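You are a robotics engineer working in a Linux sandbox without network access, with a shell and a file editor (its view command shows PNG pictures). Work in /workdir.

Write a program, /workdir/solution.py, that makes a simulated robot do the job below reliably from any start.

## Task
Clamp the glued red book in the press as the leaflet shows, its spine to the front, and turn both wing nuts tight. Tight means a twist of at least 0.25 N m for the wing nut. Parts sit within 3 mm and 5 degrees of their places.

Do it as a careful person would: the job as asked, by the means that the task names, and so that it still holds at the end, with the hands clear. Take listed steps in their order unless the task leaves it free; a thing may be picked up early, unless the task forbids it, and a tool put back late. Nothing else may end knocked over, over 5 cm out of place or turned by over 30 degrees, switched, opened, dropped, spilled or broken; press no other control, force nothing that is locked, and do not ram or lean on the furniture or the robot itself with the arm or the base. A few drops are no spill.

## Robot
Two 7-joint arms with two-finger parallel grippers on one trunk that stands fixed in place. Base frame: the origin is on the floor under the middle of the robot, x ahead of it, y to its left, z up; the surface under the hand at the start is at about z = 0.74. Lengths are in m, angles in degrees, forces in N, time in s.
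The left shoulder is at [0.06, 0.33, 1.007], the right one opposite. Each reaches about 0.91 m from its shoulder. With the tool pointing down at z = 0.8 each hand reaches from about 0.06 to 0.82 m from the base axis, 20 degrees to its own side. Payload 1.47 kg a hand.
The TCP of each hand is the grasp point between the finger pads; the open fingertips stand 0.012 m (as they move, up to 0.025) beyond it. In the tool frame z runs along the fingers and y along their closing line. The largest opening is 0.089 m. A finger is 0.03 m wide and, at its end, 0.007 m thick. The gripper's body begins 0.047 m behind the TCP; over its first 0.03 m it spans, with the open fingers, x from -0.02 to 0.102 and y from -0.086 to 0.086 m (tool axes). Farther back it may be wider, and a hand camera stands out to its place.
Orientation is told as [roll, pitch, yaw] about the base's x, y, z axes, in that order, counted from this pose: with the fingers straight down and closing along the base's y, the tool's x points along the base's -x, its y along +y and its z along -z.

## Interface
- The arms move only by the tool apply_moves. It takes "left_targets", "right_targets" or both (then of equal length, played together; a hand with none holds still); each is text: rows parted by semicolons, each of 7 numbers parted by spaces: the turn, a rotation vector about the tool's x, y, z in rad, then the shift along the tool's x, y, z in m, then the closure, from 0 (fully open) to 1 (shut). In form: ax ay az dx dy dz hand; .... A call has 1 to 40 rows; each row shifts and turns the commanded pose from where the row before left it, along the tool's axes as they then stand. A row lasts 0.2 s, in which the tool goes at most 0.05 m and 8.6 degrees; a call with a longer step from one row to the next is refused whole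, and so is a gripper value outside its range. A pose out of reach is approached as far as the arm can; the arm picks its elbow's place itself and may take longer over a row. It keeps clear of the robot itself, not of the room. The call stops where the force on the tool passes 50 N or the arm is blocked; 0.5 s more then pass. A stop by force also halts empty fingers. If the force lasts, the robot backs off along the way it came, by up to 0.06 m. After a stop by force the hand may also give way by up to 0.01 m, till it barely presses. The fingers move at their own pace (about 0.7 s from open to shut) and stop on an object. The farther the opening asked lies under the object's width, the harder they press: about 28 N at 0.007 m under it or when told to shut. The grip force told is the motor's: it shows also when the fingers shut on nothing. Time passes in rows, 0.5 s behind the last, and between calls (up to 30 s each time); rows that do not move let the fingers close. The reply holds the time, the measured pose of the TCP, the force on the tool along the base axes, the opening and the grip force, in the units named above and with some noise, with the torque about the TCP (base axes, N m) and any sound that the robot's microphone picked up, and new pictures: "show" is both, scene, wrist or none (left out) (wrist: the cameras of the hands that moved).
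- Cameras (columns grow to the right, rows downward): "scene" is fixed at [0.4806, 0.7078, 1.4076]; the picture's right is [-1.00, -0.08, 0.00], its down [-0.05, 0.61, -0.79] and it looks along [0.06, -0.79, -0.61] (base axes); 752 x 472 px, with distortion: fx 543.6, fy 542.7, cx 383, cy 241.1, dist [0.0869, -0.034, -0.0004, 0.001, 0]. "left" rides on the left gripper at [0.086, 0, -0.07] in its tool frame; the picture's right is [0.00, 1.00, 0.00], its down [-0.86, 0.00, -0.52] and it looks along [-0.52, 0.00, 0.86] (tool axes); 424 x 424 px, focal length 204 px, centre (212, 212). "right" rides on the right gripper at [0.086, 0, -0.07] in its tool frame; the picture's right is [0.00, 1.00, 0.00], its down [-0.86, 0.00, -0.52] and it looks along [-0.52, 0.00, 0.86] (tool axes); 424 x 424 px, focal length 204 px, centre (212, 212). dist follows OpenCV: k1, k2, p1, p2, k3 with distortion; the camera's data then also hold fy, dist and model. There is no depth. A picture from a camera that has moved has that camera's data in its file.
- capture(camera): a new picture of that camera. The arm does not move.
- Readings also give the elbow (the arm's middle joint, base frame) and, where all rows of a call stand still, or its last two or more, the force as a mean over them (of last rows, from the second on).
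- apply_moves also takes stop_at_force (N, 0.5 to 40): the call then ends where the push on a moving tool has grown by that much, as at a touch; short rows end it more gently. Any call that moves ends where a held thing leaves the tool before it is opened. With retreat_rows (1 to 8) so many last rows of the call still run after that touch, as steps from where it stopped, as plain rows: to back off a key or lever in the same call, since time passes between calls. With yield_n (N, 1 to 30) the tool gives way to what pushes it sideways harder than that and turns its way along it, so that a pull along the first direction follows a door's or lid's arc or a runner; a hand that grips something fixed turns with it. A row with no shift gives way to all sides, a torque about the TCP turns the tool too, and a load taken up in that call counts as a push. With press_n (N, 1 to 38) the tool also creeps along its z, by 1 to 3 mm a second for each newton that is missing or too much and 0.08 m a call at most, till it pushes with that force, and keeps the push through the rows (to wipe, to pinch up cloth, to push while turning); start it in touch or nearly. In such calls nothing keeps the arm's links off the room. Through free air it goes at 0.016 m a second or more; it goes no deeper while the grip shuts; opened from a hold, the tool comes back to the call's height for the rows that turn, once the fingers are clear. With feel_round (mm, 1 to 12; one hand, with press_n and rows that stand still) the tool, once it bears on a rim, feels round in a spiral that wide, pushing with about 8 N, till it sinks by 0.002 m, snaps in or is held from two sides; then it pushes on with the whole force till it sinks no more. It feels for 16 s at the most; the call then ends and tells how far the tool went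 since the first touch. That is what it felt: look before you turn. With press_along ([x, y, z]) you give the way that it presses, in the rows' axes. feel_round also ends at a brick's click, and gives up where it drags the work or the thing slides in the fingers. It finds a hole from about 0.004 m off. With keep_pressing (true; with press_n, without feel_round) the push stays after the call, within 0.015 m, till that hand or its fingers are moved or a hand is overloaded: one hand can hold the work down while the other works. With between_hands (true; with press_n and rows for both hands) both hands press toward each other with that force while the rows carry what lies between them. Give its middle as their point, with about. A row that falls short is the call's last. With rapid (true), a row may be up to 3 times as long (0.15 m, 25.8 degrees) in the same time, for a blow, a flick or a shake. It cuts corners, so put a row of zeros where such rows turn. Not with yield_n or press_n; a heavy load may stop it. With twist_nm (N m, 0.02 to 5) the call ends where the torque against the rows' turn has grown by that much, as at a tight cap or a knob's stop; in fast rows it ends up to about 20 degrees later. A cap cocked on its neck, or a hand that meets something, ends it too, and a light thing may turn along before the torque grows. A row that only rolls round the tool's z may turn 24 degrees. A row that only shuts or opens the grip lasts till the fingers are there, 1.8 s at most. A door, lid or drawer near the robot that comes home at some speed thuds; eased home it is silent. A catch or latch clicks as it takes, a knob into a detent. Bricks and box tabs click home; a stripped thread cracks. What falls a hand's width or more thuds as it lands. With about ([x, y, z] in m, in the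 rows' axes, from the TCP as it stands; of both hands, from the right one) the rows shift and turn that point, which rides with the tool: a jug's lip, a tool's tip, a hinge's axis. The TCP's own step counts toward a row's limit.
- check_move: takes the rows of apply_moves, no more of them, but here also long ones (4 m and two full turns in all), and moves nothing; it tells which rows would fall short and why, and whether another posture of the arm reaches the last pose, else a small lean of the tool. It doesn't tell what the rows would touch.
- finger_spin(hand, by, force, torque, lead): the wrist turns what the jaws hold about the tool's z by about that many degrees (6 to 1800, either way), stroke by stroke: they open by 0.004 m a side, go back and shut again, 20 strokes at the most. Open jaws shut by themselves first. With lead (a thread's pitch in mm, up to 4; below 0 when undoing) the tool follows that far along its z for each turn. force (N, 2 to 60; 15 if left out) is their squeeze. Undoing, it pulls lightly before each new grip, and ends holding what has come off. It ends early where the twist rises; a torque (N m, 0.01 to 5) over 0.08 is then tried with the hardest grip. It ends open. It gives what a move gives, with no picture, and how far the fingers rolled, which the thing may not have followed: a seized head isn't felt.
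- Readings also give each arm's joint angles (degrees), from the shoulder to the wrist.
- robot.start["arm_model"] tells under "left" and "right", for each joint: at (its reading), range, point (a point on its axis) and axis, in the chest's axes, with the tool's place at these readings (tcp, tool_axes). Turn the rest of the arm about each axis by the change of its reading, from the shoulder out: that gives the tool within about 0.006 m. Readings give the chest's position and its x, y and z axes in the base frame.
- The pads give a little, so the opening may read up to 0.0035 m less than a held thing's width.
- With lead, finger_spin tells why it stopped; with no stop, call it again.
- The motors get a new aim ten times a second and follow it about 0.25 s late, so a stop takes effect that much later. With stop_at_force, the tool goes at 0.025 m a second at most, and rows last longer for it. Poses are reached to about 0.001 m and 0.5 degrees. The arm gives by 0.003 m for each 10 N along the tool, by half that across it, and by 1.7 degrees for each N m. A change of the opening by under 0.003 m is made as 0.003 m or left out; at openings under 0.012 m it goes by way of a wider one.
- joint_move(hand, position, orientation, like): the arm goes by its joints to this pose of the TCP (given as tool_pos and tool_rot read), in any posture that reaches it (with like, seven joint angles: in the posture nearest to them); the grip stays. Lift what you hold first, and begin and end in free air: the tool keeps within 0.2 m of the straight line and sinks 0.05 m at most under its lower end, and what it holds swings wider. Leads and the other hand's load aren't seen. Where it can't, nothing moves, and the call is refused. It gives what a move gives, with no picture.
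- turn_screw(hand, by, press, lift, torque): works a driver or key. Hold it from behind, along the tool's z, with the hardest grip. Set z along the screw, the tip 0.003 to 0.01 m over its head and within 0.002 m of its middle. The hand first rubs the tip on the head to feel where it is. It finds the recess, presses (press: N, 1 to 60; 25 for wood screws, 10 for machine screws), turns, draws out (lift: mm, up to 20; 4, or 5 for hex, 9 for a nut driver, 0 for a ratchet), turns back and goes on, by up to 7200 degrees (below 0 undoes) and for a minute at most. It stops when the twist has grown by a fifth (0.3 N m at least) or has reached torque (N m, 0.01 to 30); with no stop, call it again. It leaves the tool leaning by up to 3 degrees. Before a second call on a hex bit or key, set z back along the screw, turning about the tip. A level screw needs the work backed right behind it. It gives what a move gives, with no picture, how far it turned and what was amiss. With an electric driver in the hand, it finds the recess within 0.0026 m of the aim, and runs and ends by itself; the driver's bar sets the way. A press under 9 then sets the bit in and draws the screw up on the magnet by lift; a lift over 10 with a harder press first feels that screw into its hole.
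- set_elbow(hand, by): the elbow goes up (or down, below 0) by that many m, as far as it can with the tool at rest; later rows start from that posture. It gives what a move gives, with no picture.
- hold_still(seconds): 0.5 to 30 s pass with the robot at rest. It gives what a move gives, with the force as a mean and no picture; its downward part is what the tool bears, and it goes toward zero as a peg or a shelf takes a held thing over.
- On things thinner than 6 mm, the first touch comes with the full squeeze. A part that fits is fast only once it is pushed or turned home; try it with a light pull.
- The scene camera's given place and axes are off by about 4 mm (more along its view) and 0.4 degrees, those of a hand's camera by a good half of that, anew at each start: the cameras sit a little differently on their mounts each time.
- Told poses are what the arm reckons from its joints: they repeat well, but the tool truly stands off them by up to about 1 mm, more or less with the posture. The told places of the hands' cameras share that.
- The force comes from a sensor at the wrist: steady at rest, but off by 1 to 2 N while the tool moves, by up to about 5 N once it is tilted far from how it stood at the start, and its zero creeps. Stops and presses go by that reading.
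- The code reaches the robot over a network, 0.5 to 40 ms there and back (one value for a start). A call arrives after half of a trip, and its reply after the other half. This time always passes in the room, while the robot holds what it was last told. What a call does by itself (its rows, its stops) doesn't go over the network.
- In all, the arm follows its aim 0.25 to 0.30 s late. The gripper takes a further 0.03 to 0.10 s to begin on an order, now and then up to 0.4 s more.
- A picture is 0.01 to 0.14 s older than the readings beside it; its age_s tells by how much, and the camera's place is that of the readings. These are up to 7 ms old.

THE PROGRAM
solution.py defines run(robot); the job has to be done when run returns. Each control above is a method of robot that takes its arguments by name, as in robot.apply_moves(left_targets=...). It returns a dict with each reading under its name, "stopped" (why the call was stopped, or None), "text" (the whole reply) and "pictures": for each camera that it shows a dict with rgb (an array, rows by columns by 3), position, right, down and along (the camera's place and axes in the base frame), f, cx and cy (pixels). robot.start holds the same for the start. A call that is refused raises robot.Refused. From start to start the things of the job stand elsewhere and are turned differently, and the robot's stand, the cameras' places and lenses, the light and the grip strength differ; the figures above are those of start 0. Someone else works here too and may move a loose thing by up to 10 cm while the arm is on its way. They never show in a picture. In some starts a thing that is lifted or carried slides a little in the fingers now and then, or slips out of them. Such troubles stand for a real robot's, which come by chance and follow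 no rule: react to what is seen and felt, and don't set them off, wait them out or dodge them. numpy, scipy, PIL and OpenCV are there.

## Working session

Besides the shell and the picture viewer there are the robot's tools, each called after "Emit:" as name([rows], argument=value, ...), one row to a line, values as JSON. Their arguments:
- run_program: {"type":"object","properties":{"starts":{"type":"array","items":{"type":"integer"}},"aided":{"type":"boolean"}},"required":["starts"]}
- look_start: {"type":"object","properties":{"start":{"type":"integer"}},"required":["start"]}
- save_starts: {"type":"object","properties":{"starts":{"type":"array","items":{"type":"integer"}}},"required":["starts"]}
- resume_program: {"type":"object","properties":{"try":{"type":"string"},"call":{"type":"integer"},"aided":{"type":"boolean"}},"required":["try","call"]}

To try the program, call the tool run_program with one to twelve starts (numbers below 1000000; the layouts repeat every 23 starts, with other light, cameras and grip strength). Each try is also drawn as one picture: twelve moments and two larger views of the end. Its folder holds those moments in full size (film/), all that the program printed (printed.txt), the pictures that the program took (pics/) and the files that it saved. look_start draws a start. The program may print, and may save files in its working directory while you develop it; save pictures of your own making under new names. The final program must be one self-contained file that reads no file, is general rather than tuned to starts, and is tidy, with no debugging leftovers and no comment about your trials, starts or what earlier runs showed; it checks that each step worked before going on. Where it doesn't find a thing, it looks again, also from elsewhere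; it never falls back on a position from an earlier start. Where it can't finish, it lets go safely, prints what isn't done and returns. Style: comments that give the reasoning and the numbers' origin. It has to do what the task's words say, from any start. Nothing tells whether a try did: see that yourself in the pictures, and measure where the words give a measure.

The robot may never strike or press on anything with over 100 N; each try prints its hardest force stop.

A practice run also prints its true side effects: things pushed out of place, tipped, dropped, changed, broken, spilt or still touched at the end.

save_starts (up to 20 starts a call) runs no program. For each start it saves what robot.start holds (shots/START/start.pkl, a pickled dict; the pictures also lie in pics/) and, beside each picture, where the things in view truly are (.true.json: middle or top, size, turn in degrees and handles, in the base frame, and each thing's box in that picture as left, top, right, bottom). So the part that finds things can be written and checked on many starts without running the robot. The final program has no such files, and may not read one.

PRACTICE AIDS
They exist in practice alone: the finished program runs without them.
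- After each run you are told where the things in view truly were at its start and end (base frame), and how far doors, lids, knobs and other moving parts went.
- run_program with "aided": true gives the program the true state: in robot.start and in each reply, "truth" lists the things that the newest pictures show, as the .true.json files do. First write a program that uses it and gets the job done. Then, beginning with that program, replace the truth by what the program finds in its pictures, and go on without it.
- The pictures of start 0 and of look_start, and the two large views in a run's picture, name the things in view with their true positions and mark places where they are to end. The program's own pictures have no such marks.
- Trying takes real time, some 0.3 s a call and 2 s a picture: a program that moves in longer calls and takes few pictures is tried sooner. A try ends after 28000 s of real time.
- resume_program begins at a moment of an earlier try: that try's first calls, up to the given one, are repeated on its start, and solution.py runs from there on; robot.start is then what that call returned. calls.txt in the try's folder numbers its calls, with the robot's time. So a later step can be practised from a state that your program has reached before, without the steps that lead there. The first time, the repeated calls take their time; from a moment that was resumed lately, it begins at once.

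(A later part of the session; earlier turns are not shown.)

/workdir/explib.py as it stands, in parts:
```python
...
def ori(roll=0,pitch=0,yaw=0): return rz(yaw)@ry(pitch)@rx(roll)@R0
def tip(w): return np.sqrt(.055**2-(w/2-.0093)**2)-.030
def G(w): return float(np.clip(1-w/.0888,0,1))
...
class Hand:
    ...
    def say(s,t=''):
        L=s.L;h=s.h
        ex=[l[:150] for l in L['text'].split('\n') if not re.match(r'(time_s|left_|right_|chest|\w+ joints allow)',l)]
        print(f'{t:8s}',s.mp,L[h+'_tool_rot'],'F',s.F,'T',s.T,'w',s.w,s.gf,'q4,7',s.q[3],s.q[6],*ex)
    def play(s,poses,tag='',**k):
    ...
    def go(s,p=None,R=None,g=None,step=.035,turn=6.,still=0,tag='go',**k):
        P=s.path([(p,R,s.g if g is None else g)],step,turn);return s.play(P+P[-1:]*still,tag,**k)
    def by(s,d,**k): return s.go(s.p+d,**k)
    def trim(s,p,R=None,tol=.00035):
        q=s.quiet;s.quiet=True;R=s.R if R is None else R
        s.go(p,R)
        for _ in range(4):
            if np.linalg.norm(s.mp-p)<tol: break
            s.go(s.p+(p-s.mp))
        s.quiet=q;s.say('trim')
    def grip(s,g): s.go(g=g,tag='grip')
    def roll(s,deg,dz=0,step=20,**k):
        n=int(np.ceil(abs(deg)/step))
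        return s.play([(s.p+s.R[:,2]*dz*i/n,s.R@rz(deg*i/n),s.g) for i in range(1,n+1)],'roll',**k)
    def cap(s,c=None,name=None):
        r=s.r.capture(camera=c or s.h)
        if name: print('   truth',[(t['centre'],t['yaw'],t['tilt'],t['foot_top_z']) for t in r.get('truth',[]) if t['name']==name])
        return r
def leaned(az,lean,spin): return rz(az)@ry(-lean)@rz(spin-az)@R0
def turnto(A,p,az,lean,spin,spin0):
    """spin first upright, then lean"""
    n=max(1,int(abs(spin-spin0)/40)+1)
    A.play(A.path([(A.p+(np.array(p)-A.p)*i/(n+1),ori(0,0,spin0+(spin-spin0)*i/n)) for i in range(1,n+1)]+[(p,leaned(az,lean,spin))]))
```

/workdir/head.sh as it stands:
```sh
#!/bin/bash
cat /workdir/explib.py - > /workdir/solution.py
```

```bash
cd /workdir; cut -c1-145 $(ls -d runs/* | tail -1)/printed.txt | head -22
```

```text
in       [0.6328 0.1189 0.9077] [6.7, -7.6, -4.7] F [-0.1 -0.1  0.6] T [-0.01 -0.01  0.  ] w 0.0279 0.0 q4,7 53.8 -149.8
stroke   [0.6336 0.1183 0.9057] [-10.0, 2.0, 139.0] F [ 0.2  0.  -1. ] T [ 0.01 -0.01  0.04] w 0.0285 1.1 q4,7 52.6 59.9
stroke   [0.6334 0.1184 0.9049] [-9.9, 1.7, 138.7] F [-0.8 -2.5  0.3] T [-0.07  0.09  0.05] w 0.0288 1.7 q4,7 52.2 60.3
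part     [0.6333 0.1189 0.9041] [8.9, 4.4, -77.5] F [-1.6 -1.9 -0.9] T [-0.06  0.08  0.07] w 0.0285 1.5 q4,7 52.8 -79.2
part     [0.6336 0.1198 0.9048] [1.5, 9.9, -131.4] F [-2.2 -0.1  0.6] T [0.06 0.02 0.05] w 0.0279 0.9 q4,7 52.0 -27.3
part     [0.634  0.1187 0.9045] [-6.9, 7.2, 174.2] F [-1.5 -1.2  0.6] T [-0.08  0.04  0.1 ] w 0.0288 2.7 q4,7 51.5 25.3
part     [0.6337 0.1182 0.9042] [-9.7, 2.0, 138.8] F [-0.7 -3.2  0.1] T [-0.09  0.02  0.12] w 0.0291 2.6 q4,7 52.0 60.4
stroke   [0.6337 0.1182 0.9042] [-9.7, 2.0, 138.8] F [-0.7 -3.2  0.1] T [-0.09  0.02  0.12] w 0.0291 2.6 q4,7 52.0 60.4
stroke   [0.6338 0.1191 0.9029] [-9.8, 1.7, 139.0] F [-0.4 -1.1 -0.3] T [-0.02  0.    0.03] w 0.0285 0.6 q4,7 51.9 60.2
stroke   [0.6341 0.1196 0.9026] [-7.9, 6.4, 168.0] F [-0.2 -0.3  0.1] T [ 0.02 -0.01  0.02] w 0.0279 0.1 q4,7 52.3 31.4 stopped in row 1 (right h
   truth [([0.635, -0.09, 0.881], -115.0, 1, [0.868, 0.894]), ([0.636, 0.12, 0.886], 21.0, 0, [0.873, 0.898])]
   truth [([0.636, 0.015, 0.857], -90.0, 1, [0.843, 0.871])]
tight    [0.6345 0.119  0.9025] [-8.2, 5.9, 164.2] F [ 0.1 -0.6  0.6] T [-0.04  0.06  0.02] w 0.0285 0.1 q4,7 52.2 35.2
tight    [0.634  0.1186 0.9025] [-8.8, 5.4, 160.0] F [-0.7 -1.8 -0.3] T [-0.05  0.02  0.06] w 0.0288 1.3 q4,7 53.0 39.1
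tight    [0.6337 0.1208 0.9021] [-9.0, 4.7, 156.3] F [-0.2  0.6 -0.4] T [-0.07 -0.01  0.01] w 0.0363 1.5 q4,7 52.0 43.3
tight    [0.6339 0.1191 0.9024] [-9.3, 4.0, 151.9] F [-0.4 -1.3 -0.1] T [-0.07  0.02  0.02] w 0.0276 0.7 q4,7 52.6 47.3
tight    [0.6344 0.1208 0.9039] [-9.5, 3.4, 148.5] F [0.2 0.3 0.3] T [-0.06  0.06 -0.01] w 0.0372 0.6 q4,7 51.5 51.2
tight    [0.6339 0.1196 0.903 ] [-9.8, 2.6, 144.1] F [0.  0.1 0. ] T [-0.03  0.01  0.  ] w 0.0276 0.0 q4,7 52.3 55.3
tight    [0.6339 0.1192 0.902 ] [-9.7, 1.9, 140.5] F [ 0.4 -0.5 -0.2] T [0.   0.06 0.02] w 0.0276 0.0 q4,7 51.6 59.2
tight    [0.6338 0.1188 0.902 ] [-9.7, 1.4, 136.3] F [-1.6 -2.5 -1. ] T [-0.07  0.07  0.1 ] w 0.0291 3.1 q4,7 51.5 63.4
tight    [0.6336 0.1198 0.9027] [-10.2, 0.6, 132.5] F [ 0.  -0.5 -0.5] T [ 0.06 -0.01  0.01] w 0.0279 0.0 q4,7 52.5 67.0
tight    [0.6344 0.1195 0.9026] [-10.0, 0.0, 128.5] F [-0.1  0.5 -0.3] T [-0.09 -0.02 -0.01] w 0.0279 0.0 q4,7 51.8 71.2
```

```bash
cd /workdir
grep -n capture runs/012_start1/calls.txt | tail -9 | tr '\n' ' '
```

```text
103:103 142.8 s capture 106:106 144.7 s capture 118:118 159.0 s capture 123:123 167.8 s capture 136:136 192.1 s capture 149:149 216.4 s capture 162:162 238.6 s capture 197:197 275.3 s capture 200:200 277.2 s capture 
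```

```bash
cd /workdir; cat > seq5.py <<'E'
def run(robot):
    A=Hand(robot,'right');A.quiet=True;L=Hand(robot,'left');L.quiet=True
    B=np.array([.635,.015,.749]);m=1e-3
    def at(x,y,z): return B+np.array([x,y,z])*m
    def tcp(P,R,w,q=(-.010,0,-.005)): return P-R@(np.array(q)+[0,0,tip(w)])
    for i in range(2):
        A.roll(-180);A.grip(G(.028));A.roll(180,dz=.00075);A.say('stroke');A.grip(G(.066))
    A.by([0,0,.05]);A.cap(name='wing nut');A.grip(G(.045))
    R=leaned(0,40,-180)
    turnto(A,tcp(at(-57,-320,180),R,.03),0,40,-180,-260)
    A.trim(tcp(at(-57,-320,9),R,.03));A.grip(1)
    A.by([0,0,.17])
    R=leaned(38,40,38-180);rod=at(0,105,129)
    A.go(tcp(rod+[0,0,.04],R,.03),R)
    A.trim(tcp(rod+[0,0,.004],R,.03))
    A.by([0,0,-.015],step=.002,stop_at_force=3);A.say('down')
    A.grip(G(.042));A.by([0,0,.05]);A.cap(name='washer')
    R=leaned(73,40,73-180)
    A.go(tcp(at(-153,-377,200),R,.021),R,g=G(.04));A.go(tcp(at(-153,-377,50),R,.021))
    A.trim(tcp(at(-153,-377,8.5),R,.021));A.grip(1)
    A.by([0,0,.18]);R=leaned(50,40,50-180)
    A.go(tcp(rod+[0,0,.045],R,.021),R)
    A.trim(tcp(rod+[0,0,.0085+.003],R,.021),R)
    A.by([0,0,-.012],step=.001,stop_at_force=2);A.say('touch')
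    P=A.mp-tcp(0*rod,A.mR,.021);print(P-rod)
    A.play([(tcp(P-[0,0,.0008],leaned(a,40,a-180),.021),leaned(a,40,a-180),1) for a in range(47,-1,-3)]);A.say('start')
    A.grip(G(.035));A.by([0,0,.05]);A.cap(name='wing nut');A.go([.45,-.3,1.05])
    z=.8765+.005+tip(.028)
    turnto(L,[.635,.12,z+.05],0,0,250,30);L.go([.635,.12,z],ori(0,0,250),g=G(.066));L.go(None,ori(0,0,190));L.grip(G(.028));L.go(None,ori(0,0,143))
    for i in range(10):
        L.grip(G(.066));L.roll(-180 if i==0 else -190);L.grip(G(.028));L.roll(180 if i==0 else 190,dz=.00075);L.say('stroke') if i>6 else 0
    L.cap(name='wing nut');L.cap(name='cross bar');L.grip(G(.066));L.roll(-195)
E
./head.sh < seq5.py
```

```text
(no output)
```

Emit:
resume_program(try="runs/012_start1", call=154, aided=true)

```text
start 1: the program ran to its end; ended at 393 s after 100 calls; force stops 0; side effects: none; picture: runs/015_start1/film.png
truly, at the start (base frame, m): fence strip middle [0.458, 0.285, 0.765], turned -90.0 degrees; glued book middle [0.675, 0.285, 0.803], turned 0.0 degrees; pressing board middle [0.579, 0.339, 0.762], turned -107.0 degrees; cross bar middle [0.665, -0.265, 0.76], turned -90.0 degrees; washer middle [0.578, -0.205, 0.758], turned -90.0 degrees; washer middle [0.578, -0.305, 0.758], turned -90.0 degrees; wing nut middle [0.478, -0.205, 0.762], turned 116.0 degrees; wing nut middle [0.482, -0.362, 0.762], turned -107.0 degrees; press kit board middle [0.58, 0.015, 0.759], turned -90.0 degrees; book press bed middle [0.635, 0.015, 0.814], turned -90.0 degrees
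truly, at the end (base frame, m): fence strip middle [0.69, 0.015, 0.799], turned -90.0 degrees; glued book middle [0.631, 0.015, 0.807], turned 88.0 degrees; pressing board middle [0.637, 0.014, 0.832], turned -90.0 degrees; cross bar middle [0.635, 0.015, 0.856], turned -90.0 degrees; washer middle [0.635, -0.089, 0.868], turned -106.0 degrees; washer middle [0.636, 0.121, 0.868], turned -53.0 degrees; wing nut middle [0.635, -0.089, 0.882], turned 138.0 degrees; wing nut middle [0.636, 0.121, 0.882], turned 180.0 degrees; book press bed middle [0.635, 0.016, 0.814], turned -90.0 degrees; press kit board middle [0.58, 0.015, 0.759], turned -90.0 degrees; book press leaflet middle [0.907, -0.182, 0.873], turned -96.0 degrees
stroke   [ 0.6349 -0.0917  0.8945] [-0.2, 0.1, 99.9] F [-0.2 -0.7  0.6] T [0.03 0.05 0.04] w 0.0279 1.2 q4,7 81.2 83.2
stroke   [ 0.6352 -0.0917  0.8937] [-0.2, 0.0, 99.8] F [ 0.5 -1.   0.7] T [0.07 0.09 0.02] w 0.0285 0.7 q4,7 81.4 83.3
   truth [([0.634, -0.09, 0.882], 138.0, 0, [0.869, 0.895]), ([0.482, -0.362, 0.762], -107.0, 0, [0.749, 0.774])]
trim     [ 0.5727 -0.305   0.7795] [0.2, 39.8, 180.0] F [ 0.2  0.  -0.8] T [-0.03 -0.04 -0.01] w 0.0453 0.0 q4,7 140.7 65.3
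trim     [0.6303 0.1161 0.9041] [-0.3, 39.8, -142.4] F [-0.1  0.7 -0.2] T [-0.11 -0.02 -0.06] w 0.0301 27.2 q4,7 99.8 -2.8
down     [0.6306 0.1163 0.8955] [-0.2, 39.8, -142.4] F [-0.3 -0.2  0.6] T [-0.02 -0.05 -0.01] w 0.0301 26.7 q4,7 99.9 -2.8 stopped in row 8 (right hand): the force on the tool changed by as much as was asked; the commanded pose now lies on the row's line, as far along as t
   truth [([0.635, -0.09, 0.868], -105.0, 0, [0.867, 0.869]), ([0.635, 0.12, 0.868], -52.0, 0, [0.867, 0.869])]
trim     [ 0.4809 -0.3663  0.7795] [0.4, 40.0, -106.5] F [0.3 0.3 0. ] T [-0.07  0.05  0.01] w 0.0387 0.0 q4,7 135.1 -140.3
trim     [0.6319 0.1158 0.9108] [0.2, 39.9, -129.8] F [ 0.3  0.5 -0.5] T [-0.09  0.04 -0.01] w 0.0195 26.1 q4,7 98.0 -29.1
touch    [0.6317 0.1162 0.9071] [0.2, 40.0, -129.8] F [-0.3  0.4  0.3] T [-0.1   0.04  0.01] w 0.0195 27.4 q4,7 98.2 -29.2 stopped in row 6 (right hand): the force on the tool changed by as much as was asked; the commanded pose now lies on the row's line, as far along as t
[0.0001 0.0001 0.0074]
start    [0.6297 0.1201 0.9069] [0.3, 40.0, -177.8] F [-0.8  0.3 -0.5] T [ 0.05 -0.03  0.07] w 0.0195 27.4 q4,7 89.8 41.7
   truth [([0.635, -0.089, 0.882], 138.0, 0, [0.869, 0.895]), ([0.636, 0.121, 0.889], -158.0, 0, [0.877, 0.902])]
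stroke   [0.6354 0.1202 0.8979] [-0.1, 0.2, 143.0] F [-0.1  0.  -0.5] T [-0.02 -0.01  0.04] w 0.0279 1.0 q4,7 86.2 -20.7
stroke   [0.635  0.1203 0.8969] [-0.3, 0.2, 143.2] F [ 0.3  0.4 -0.7] T [-0.02  0.04  0.05] w 0.0285 0.8 q4,7 86.5 -20.4
stroke   [0.6352 0.1206 0.8967] [0.1, 0.0, 143.4] F [-0.2  0.1 -0.8] T [-0.01 -0.02  0.01] w 0.0276 0.1 q4,7 86.0 -20.4
   truth [([0.635, -0.089, 0.882], 138.0, 0, [0.869, 0.895]), ([0.636, 0.121, 0.882], 180.0, 0, [0.869, 0.894])]
   truth [([0.635, 0.015, 0.856], -90.0, 0, [0.845, 0.867])]
```

```bash
cd /workdir && ls && cat explib.py && cat seq5.py && tail -20 runs/015_start1/calls.txt
```

```text
explib.py
head.sh
m1.pkl
m1.py
m2.py
meas.py
pics
runs
seq1.py
seq2.py
seq3.py
seq4.py
seq5.py
shots
solution.py
start0
tools.py
v
import numpy as np, re
from scipy.spatial.transform import Rotation as Rot
np.set_printoptions(suppress=True,precision=4,linewidth=160)
R0=np.diag([-1.,1.,-1.])
def rx(a): return Rot.from_euler('x',a,degrees=True).as_matrix()
def ry(a): return Rot.from_euler('y',a,degrees=True).as_matrix()
def rz(a): return Rot.from_euler('z',a,degrees=True).as_matrix()
def ori(roll=0,pitch=0,yaw=0): return rz(yaw)@ry(pitch)@rx(roll)@R0
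def tip(w): return np.sqrt(.055**2-(w/2-.0093)**2)-.030
def G(w): return float(np.clip(1-w/.0888,0,1))
def stretch(h,p,R):
    d=np.array(p)-[.06,.33 if h=='left' else -.33,1.007];a=d@R[:,2]
    return np.hypot(np.sqrt(d@d-a*a)-.076,a-.247)
def ease(h,p,R,lim=.642):
    d=np.array(p)-[.06,.33 if h=='left' else -.33,1.007];ax=np.cross(R[:,2],d);ax/=np.linalg.norm(ax)
    for t in np.arange(0,60,.25):
        Q=Rot.from_rotvec(ax*np.radians(t)).as_matrix()@R
        if stretch(h,p,Q)<=lim: break
    return Q
class Hand:
    def __init__(s,robot,side):
        s.r=robot;s.h=side;s.read(robot.start);s.p,s.R=s.mp.copy(),s.mR.copy();s.g=G(s.w) if s.gf<5 else 1.;s.quiet=False;s.lim=.645
    def read(s,L):
        h=s.h;s.L=L;s.mp=np.array(L[h+'_tool_pos']);s.mR=ori(*L[h+'_tool_rot']);s.w=L[h+'_gripper_width'];s.F=np.array(L[h+'_force']);s.T=np.array(L[h+'_wrist_torque']);s.gf=L[h+'_gripper_force'];s.q=L[h+'_joint angles']
    def say(s,t=''):
        L=s.L;h=s.h
        ex=[l[:150] for l in L['text'].split('\n') if not re.match(r'(time_s|left_|right_|chest|\w+ joints allow)',l)]
        print(f'{t:8s}',s.mp,L[h+'_tool_rot'],'F',s.F,'T',s.T,'w',s.w,s.gf,'q4,7',s.q[3],s.q[6],*ex)
    def play(s,poses,tag='',**k):
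        for i in range(0,len(poses),40):
            P=[(s.p,s.R,s.g)]+poses[i:i+40]
            rows=[' '.join(f'{v:.6f}' for v in [*Rot.from_matrix(a[1].T@b[1]).as_rotvec(),*(a[1].T@(b[0]-a[0])),b[2]]) for a,b in zip(P,P[1:])]
            s.read(s.r.apply_moves(**{s.h+'_targets':';'.join(rows)},**k))
            s.p,s.R,s.g=P[-1]
            if s.L['stopped'] or 'press_n' in k or 'yield_n' in k or 'out of reach' in s.L['text']:
                s.p,s.R=s.mp.copy(),s.mR.copy()
                if s.L['stopped']: break
        if not s.quiet: s.say(tag)
        return s.L['stopped']
    def path(s,way,step=.035,turn=6.,start=None):
        p,R,g=start or (s.p,s.R,s.g);out=[]
        for q,Q,*gg in way:
            q=p if q is None else np.array(q,float);Q=R if Q is None else Q;g=gg[0] if gg else g
            rv=Rot.from_matrix(R.T@Q).as_rotvec()
            n=max(1,int(np.ceil(max(np.linalg.norm(q-p)/step,np.degrees(np.linalg.norm(rv))/turn))))
            out+=[(p+(q-p)*i/n,R@Rot.from_rotvec(rv*i/n).as_matrix(),g) for i in range(1,n+1)];p,R=q,Q
        return [(p,ease(s.h,p,R,s.lim),g) for p,R,g in out]
    def go(s,p=None,R=None,g=None,step=.035,turn=6.,still=0,tag='go',**k):
        P=s.path([(p,R,s.g if g is None else g)],step,turn);return s.play(P+P[-1:]*still,tag,**k)
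    def by(s,d,**k): return s.go(s.p+d,**k)
    def trim(s,p,R=None,tol=.00035):
        q=s.quiet;s.quiet=True;R=s.R if R is None else R
        s.go(p,R)
        for _ in range(4):
            if np.linalg.norm(s.mp-p)<tol: break
            s.go(s.p+(p-s.mp))
        s.quiet=q;s.say('trim')
    def grip(s,g): s.go(g=g,tag='grip')
    def roll(s,deg,dz=0,step=20,**k):
        n=int(np.ceil(abs(deg)/step))
        return s.play([(s.p+s.R[:,2]*dz*i/n,s.R@rz(deg*i/n),s.g) for i in range(1,n+1)],'roll',**k)
    def cap(s,c=None,name=None):
        r=s.r.capture(camera=c or s.h)
        if name: print('   truth',[(t['centre'],t['yaw'],t['tilt'],t['foot_top_z']) for t in r.get('truth',[]) if t['name']==name])
        return r
def leaned(az,lean,spin): return rz(az)@ry(-lean)@rz(spin-az)@R0
def turnto(A,p,az,lean,spin,spin0):
    """spin first upright, then lean"""
    n=max(1,int(abs(spin-spin0)/40)+1)
    A.play(A.path([(A.p+(np.array(p)-A.p)*i/(n+1),ori(0,0,spin0+(spin-spin0)*i/n)) for i in range(1,n+1)]+[(p,leaned(az,lean,spin))]))
def run(robot):
    A=Hand(robot,'right');A.quiet=True;L=Hand(robot,'left');L.quiet=True
    B=np.array([.635,.015,.749]);m=1e-3
    def at(x,y,z): return B+np.array([x,y,z])*m
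    def tcp(P,R,w,q=(-.010,0,-.005)): return P-R@(np.array(q)+[0,0,tip(w)])
    for i in range(2):
        A.roll(-180);A.grip(G(.028));A.roll(180,dz=.00075);A.say('stroke');A.grip(G(.066))
    A.by([0,0,.05]);A.cap(name='wing nut');A.grip(G(.045))
    R=leaned(0,40,-180)
    turnto(A,tcp(at(-57,-320,180),R,.03),0,40,-180,-260)
    A.trim(tcp(at(-57,-320,9),R,.03));A.grip(1)
    A.by([0,0,.17])
    R=leaned(38,40,38-180);rod=at(0,105,129)
    A.go(tcp(rod+[0,0,.04],R,.03),R)
    A.trim(tcp(rod+[0,0,.004],R,.03))
    A.by([0,0,-.015],step=.002,stop_at_force=3);A.say('down')
    A.grip(G(.042));A.by([0,0,.05]);A.cap(name='washer')
    R=leaned(73,40,73-180)
    A.go(tcp(at(-153,-377,200),R,.021),R,g=G(.04));A.go(tcp(at(-153,-377,50),R,.021))
    A.trim(tcp(at(-153,-377,8.5),R,.021));A.grip(1)
    A.by([0,0,.18]);R=leaned(50,40,50-180)
    A.go(tcp(rod+[0,0,.045],R,.021),R)
    A.trim(tcp(rod+[0,0,.0085+.003],R,.021),R)
    A.by([0,0,-.012],step=.001,stop_at_force=2);A.say('touch')
    P=A.mp-tcp(0*rod,A.mR,.021);print(P-rod)
    A.play([(tcp(P-[0,0,.0008],leaned(a,40,a-180),.021),leaned(a,40,a-180),1) for a in range(47,-1,-3)]);A.say('start')
    A.grip(G(.035));A.by([0,0,.05]);A.cap(name='wing nut');A.go([.45,-.3,1.05])
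    z=.8765+.005+tip(.028)
    turnto(L,[.635,.12,z+.05],0,0,250,30);L.go([.635,.12,z],ori(0,0,250),g=G(.066));L.go(None,ori(0,0,190));L.grip(G(.028));L.go(None,ori(0,0,143))
    for i in range(10):
        L.grip(G(.066));L.roll(-180 if i==0 else -190);L.grip(G(.028));L.roll(180 if i==0 else 190,dz=.00075);L.say('stroke') if i>6 else 0
    L.cap(name='wing nut');L.cap(name='cross bar');L.grip(G(.066));L.roll(-195)
235 360.2 s apply_moves
236 362.8 s apply_moves
237 363.9 s apply_moves
238 366.5 s apply_moves
239 367.7 s apply_moves
240 370.2 s apply_moves
241 371.6 s apply_moves
242 374.2 s apply_moves
243 375.3 s apply_moves
244 377.9 s apply_moves
245 379.1 s apply_moves
246 381.6 s apply_moves
247 382.8 s apply_moves
248 385.4 s apply_moves
249 386.5 s apply_moves
250 389.6 s apply_moves
251 389.6 s capture
252 389.7 s capture
253 390.6 s apply_moves
254 393.2 s apply_moves
```

```bash
cd /workdir && cat tools.py meas.py head.sh && ls runs && cat m1.py
```

```text
import cv2, numpy as np, pickle, json
def load(s): return pickle.load(open(f'/workdir/shots/{s}/start.pkl','rb'))
def save(path, rgb, k=1):
    im = cv2.resize(rgb,None,fx=k,fy=k,interpolation=cv2.INTER_CUBIC) if k!=1 else rgb
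    cv2.imwrite(path, im[...,::-1] if im.ndim==3 else im)
def truth(s):
    seen={}; 
    for c in ['scene','left','right']:
        for t in json.load(open(f'/workdir/shots/{s}/pics/000_{c}.true.json'))['things']:
            seen[(t['name'],tuple(t['centre']))]=t
    return list(seen.values())
def ray(p,uv):
    uv=np.atleast_2d(np.array(uv,float))
    K=np.array([[p['f'],0,p['cx']],[0,p.get('fy',p['f']),p['cy']],[0,0,1]])
    n=cv2.undistortPoints(uv[:,None,:],K,np.array(p.get('dist',np.zeros(5)),float))[:,0]
    return n[:,:1]*np.array(p['right'])+n[:,1:]*np.array(p['down'])+np.array(p['along'])
def onz(p,uv,z):
    r=ray(p,uv); o=np.array(p['position'])
    return o+r*((z-o[2])/r[:,2:])
def proj(p,X):
    X=np.atleast_2d(X)-np.array(p['position'])
    c=X@np.array([p['right'],p['down'],p['along']]).T
    K=np.array([[p['f'],0,p['cx']],[0,p.get('fy',p['f']),p['cy']],[0,0,1]])
    return cv2.projectPoints(c,np.zeros(3),np.zeros(3),K,np.array(p.get('dist',np.zeros(5)),float))[0][:,0]
def pic(path):
    p=json.load(open(path[:-4]+'.json')); p['rgb']=cv2.imread(path)[...,::-1].copy(); return p
np.set_printoptions(suppress=True,precision=4,linewidth=160)
import glob
def sheet(paths,out,cols=3,k=1,flip=True,crop=None):
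    ims=[]
    for f in paths:
        im=cv2.imread(f)
        if crop: im=im[crop[1]:crop[3],crop[0]:crop[2]]
        if flip and 'scene' not in f: im=im[::-1,::-1].copy()
        im=cv2.resize(im,None,fx=k,fy=k,interpolation=cv2.INTER_CUBIC if k>=1 else cv2.INTER_AREA)
        cv2.putText(im,f.split('/')[-1][:-4],(3,14),0,.5,(0,255,255),1)
        ims.append(im)
    H=max(i.shape[0] for i in ims);W=max(i.shape[1] for i in ims)
    ims=[cv2.copyMakeBorder(i,0,H-i.shape[0],0,W-i.shape[1],0) for i in ims]
    while len(ims)%cols: ims.append(ims[0]*0)
    cv2.imwrite(out,np.vstack([np.hstack(ims[i:i+cols]) for i in range(0,len(ims),cols)]))
"""offline measuring: parametric edge model fitted to many pictures"""
from tools import *
from scipy.spatial.transform import Rotation as Rot
from scipy.spatial import cKDTree
from scipy.optimize import least_squares
class V:
        p=pic(path); s.name=path; s.h='left' if 'left' in path else 'right'
        s.rgb=p['rgb']; s.o=np.array(p['position']); C=np.array([p['right'],p['down'],p['along']]).T
        u,_,vt=np.linalg.svd(C); s.C=u@vt; s.f=p['f']; s.c=np.array([p['cx'],p['cy']])-.5
        s.im=cv2.GaussianBlur(np.log(s.rgb.astype(np.float32)+40),(0,0),.6)
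        m=np.zeros((424,424),np.uint8)
        poly=np.array([(0,0),(424,0),(424,80),(365,110),(335,125),(312,172),(285,172),(279,135),(305,70),(118,70),(145,135),(140,172),(112,172),(88,125),(60,110),(0,80)])
        cv2.fillPoly(m,[poly],1); s.mask=m[::-1,::-1]>0
    def cam(s,cal): return s.o+s.C@cal[:3]*1e-3, s.C@Rot.from_rotvec(np.radians(cal[3:])).as_matrix()
    def proj(s,X,cal):
        o,C=s.cam(cal); c=(X-o)@C
        return c[:,:2]/np.maximum(c[:,2:],1e-3)*s.f+s.c
def Rz(a): return Rot.from_euler('z',a,degrees=True).as_matrix()
class Sh:
    def __init__(s,p=(0,0,0),yaw=0): s.P=[];s.T=[];s.boxes=[];s.cyls=[];s.p=np.array(p,float);s.R=Rz(yaw)
    def line(s,a,b,n=14):
        a=np.array(a,float)*1e-3;b=np.array(b,float)*1e-3;t=np.linspace(.08,.92,n)[:,None]
        s.P.append(a+(b-a)*t); s.T.append(np.tile((b-a)/np.linalg.norm(b-a),(n,1)))
    def rect(s,x,y,z,n=14):
        for v in x: s.line((v,y[0],z),(v,y[1],z),n)
        for v in y: s.line((x[0],v,z),(x[1],v,z),n)
    def box(s,x,y,z,n=14,edges=True):
        s.boxes.append(np.array([x,y,z],float).T*1e-3)
        if not edges: return
        s.rect(x,y,z[0],n); s.rect(x,y,z[1],n)
        for a in x:
            for b in y: s.line((a,b,z[0]),(a,b,z[1]),5)
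    def ring(s,x,y,z,r,n=24):
        a=np.arange(n)*2*np.pi/n
        s.P.append(np.c_[x+r*np.cos(a),y+r*np.sin(a),z+0*a]*1e-3); s.T.append(np.c_[-np.sin(a),np.cos(a),0*a])
    def cyl(s,x,y,z,r,o,n=10):
        o=(o-s.p)@s.R*1e3; d=o[:2]-[x,y]; b=np.arctan2(d[1],d[0]); w=np.arccos(min(1,r/np.linalg.norm(d)))
        for a in (b+w,b-w): s.line((x+r*np.cos(a),y+r*np.sin(a),z[0]),(x+r*np.cos(a),y+r*np.sin(a),z[1]),n)
        s.cyls.append(np.array([x,y,r,*z])*1e-3)
    def world(s): return np.vstack(s.P)@s.R.T+s.p, np.vstack(s.T)@s.R.T
    def hides(s,X,o):
        X=(X-s.p)@s.R;o=(o-s.p)@s.R;d=o-X;hid=np.zeros(len(X),bool);d=np.where(abs(d)<1e-9,1e-9,d)
        for lo,hi in s.boxes:
            a=(lo+1e-4-X)/d;b=(hi-1e-4-X)/d
            t0=np.minimum(a,b).max(1);t1=np.maximum(a,b).min(1); hid|=(t0<t1)&(t1>0)&(t0<1)
        for x,y,r,z0,z1 in s.cyls:
            e=X[:,:2]-[x,y];A=(d[:,:2]**2).sum(1);B=(e*d[:,:2]).sum(1);D=B*B-A*((e*e).sum(1)-(r-1e-4)**2)
            q=np.sqrt(np.maximum(D,0));a=(z0+1e-4-X[:,2])/d[:,2];b=(z1-1e-4-X[:,2])/d[:,2]
            t0=np.maximum((-B-q)/A,np.minimum(a,b));t1=np.minimum((-B+q)/A,np.maximum(a,b)); hid|=(D>0)&(t0<t1)&(t1>0)&(t0<1)
        return hid
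def pts(shapes):
    w=[s.world() for s in shapes if s.P]; return np.vstack([a for a,b in w]),np.vstack([b for a,b in w])
def match(v,shapes,cal,rng):
    X,T=pts(shapes);o,C=v.cam(cal);u=v.proj(X,cal);t=v.proj(X+T*1e-4,cal)-u
    L=np.linalg.norm(t,axis=1)+1e-12;t/=L[:,None];n=t[:,::-1]*[1,-1]
    ok=(u>6).all(1)&(u<417).all(1)&((X-o)@C[:,2]>.03)
    for s in shapes: ok&=~s.hides(X,o)
    ui=np.clip(u.round().astype(int),0,423); ok&=~v.mask[ui[:,1],ui[:,0]]
    i=np.where(ok)[0]
    if not len(i): return i,u[i],n[i],u[i]
    k=np.arange(-rng-1,rng+1.01,.5)
    G=u[i,None,None]+k[None,:,None,None]*n[i,None,None]+np.array([-1,0,1])[None,None,:,None]*t[i,None,None]
    G=G.astype(np.float32).reshape(len(i),-1,2)
    prof=cv2.remap(v.im,G[...,0],G[...,1],cv2.INTER_CUBIC).reshape(len(i),len(k),3,3).mean(2)
    g=np.linalg.norm(prof[:,2:]-prof[:,:-2],axis=2);kk=k[1:-1]
    pk=(g[:,1:-1]>=g[:,2:])&(g[:,1:-1]>g[:,:-2])
    sc=np.where(pk,np.sqrt(g[:,1:-1])*np.exp(-.5*(kk[1:-1]/(rng*.6))**2),0);j=sc.argmax(1)+1;r=np.arange(len(i))
    a,b,c=g[r,j-1],g[r,j],g[r,j+1];off=kk[j]+.25*(a-c)/np.minimum(a-2*b+c,-1e-9)
    good=(sc.max(1)>0)&(b>.04)
    return i[good],(u[i]+off[:,None]*n[i])[good],n[i][good],u[i]
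def fit(views,model,par,free,cals,freecal=True,rngs=(6,4,3,2,2,1.5)):
    hs=sorted(cals) if freecal else []
    def un(x):
        p=dict(par);p.update(zip(free,x));c=dict(cals)
        for k,h in enumerate(hs): c[h]=x[len(free)+6*k:len(free)+6*k+6]
        return p,c
    x=np.r_[[par[k] for k in free],*[cals[h] for h in hs]];x0=x.copy()
    for rng in rngs:
        p,c=un(x);M=[match(v,model(p,v.cam(c[v.h])[0]),c[v.h],rng) for v in views]
        def res(x):
            p,c=un(x)
            return np.concatenate([((v.proj(pts(model(p,v.cam(c[v.h])[0]))[0][m[0]],c[v.h])-m[1])*m[2]).sum(1) for v,m in zip(views,M)]+[(x-x0)*.02])
        r=res(x);J=np.array([(res(x+e*1e-3)-r)/1e-3 for e in np.eye(len(x))]).T;d=0*x
        for _ in range(8):
            w=1/(1+((r+J@d)/(rng/5))**2);H=J.T@(J*w[:,None]);d=-np.linalg.solve(H,J.T@(w*r))
        x=x+d;r=r+J@d
    p,c=un(x);sd=np.sqrt(np.diag(np.linalg.inv(H)))*.3
    print('n',len(r),'median',np.median(abs(r)).round(3),' '.join(f'{k}={p[k]:.2f}({s:.2f})' for k,s in zip(free,sd)));print(c)
    return p,c
def draw(v,model,p,c,k=3):
    im=cv2.resize(v.rgb,None,fx=k,fy=k,interpolation=cv2.INTER_CUBIC)
    m=match(v,model(p,v.cam(c[v.h])[0]),c[v.h],2)
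    for u in m[3]: cv2.circle(im,tuple(((u+.5)*k-.5).round().astype(int)),1,(0,255,0),-1)
    return im[::-1,::-1].copy()
#!/bin/bash
cat /workdir/explib.py - > /workdir/solution.py
003_start3
004_start3
005_start1
006_start1
007_start1
008_start1
009_start0
010_start1
011_start1
012_start1
013_start1
014_start1
015_start1
from meas import *
views=[V(f) for f in sorted(glob.glob('runs/005_start1/pics/*.png'))[3:]]
def model(p,o):
    b=Sh((.635,.015,.749));zt=p['zt']
    b.box((p['x0'],p['x1']),(-125,125),(p['zb'],zt),24)
    b.rect((p['s0'],p['s1']),(-p['sl'],p['sl']),zt)
    for s in (-1,1):
        b.box((-75,75),sorted((s*p['f0'],s*p['f1'])),(0,p['zb']),8)
        b.cyl(p['rx'],s*p['ry'],(zt,125),p['rr'],o)
    c=Sh((.665,-.265,.749)); c.box((-19,19),(-125,125),(0,22))
    for s in (-1,1): c.ring(0,s*p['hy'],22,p['hr'],12)
    out=[b,c]
    for y in (-.205,-.305):
        w=Sh((.578,y,.749)); w.ring(p['wx'],0,p['wz'],p['wr']); w.ring(p['wx'],0,p['wz'],p['wi'],12); w.cyls.append(np.array([0,0,15,8,p['wz']])*1e-3)
        w.box((-p['sx'],p['sx']),(-p['sy'],p['sy']),(0,8),4); out.append(w)
    k=Sh((.58,.015,.74)); k.box((-150,150),(-420,420),(0,9),30); out.append(k)
    q=Sh((.579+p['px']*1e-3,.339+p['py']*1e-3,.749),p['pa']); q.box((-80,80),(-47,47),(0,p['pt'])); q.box((-p['bl'],p['bl']),(-p['bw'],p['bw']),(p['pt'],26)); out.append(q)
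    f=Sh((.458,.285,.749)); f.box((-4,4),(-60,60),(0,32)); out.append(f)
    for sx in (-1,1):
        for sy in (-1,1): f.box(sorted((sx*p['g0'],sx*p['g1'])),sorted((sy*p['g2'],sy*p['g3'])),(0,p['gz']),4)
    k=Sh((.675,.285,.749)); k.box((-12,12),(-76,76),(0,p['kz'])); out.append(k)
    for sx in (-1,1):
        for sy in (-1,1): k.box(sorted((sx*p['k0'],sx*p['k1'])),sorted((sy*p['k2'],sy*p['k3'])),(0,p['k4']),4)
    n=Sh((.478+p['nx']*1e-3,-.205+p['ny']*1e-3,.749),116); n.cyl(0,0,(0,p['nh']),p['nr'],o,4); n.ring(0,0,p['nh'],p['nr']); n.ring(0,0,0,p['nr']); n.ring(0,0,p['nh'],p['ni'],12); out.append(n)
    return out
par=dict(zt=40,zb=20,x0=-47,x1=68,s0=45,s1=57,sl=63,f0=90,f1=120,rx=0,ry=105,rr=5,hy=105,hr=5.5,wx=0,wz=10,wr=15,wi=5.3,sx=22,sy=7,px=0,py=0,pa=-107,pt=10,bl=65,bw=18,g0=5,g1=13,g2=25,g3=41,gz=14,kz=104,k0=13,k1=23,k2=37,k3=53,k4=30,nx=0,ny=0,nh=14,nr=10,ni=5)
cals={'left':np.zeros(6),'right':np.zeros(6)}
par,cals=fit(views,model,par,['zt','zb'],cals,rngs=(6,4,3))
par,cals=fit(views,model,par,list(par),cals,rngs=(6,4,3,2,1.5))
pickle.dump((par,cals),open('m1.pkl','wb'))
N={v.name.split('/')[-1][:3]:v for v in views}
save('v/a.png',np.vstack([np.hstack([draw(N[n],model,par,cals,2)[120:] for n in r]) for r in (['027','036'],['044','051'])]))
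```

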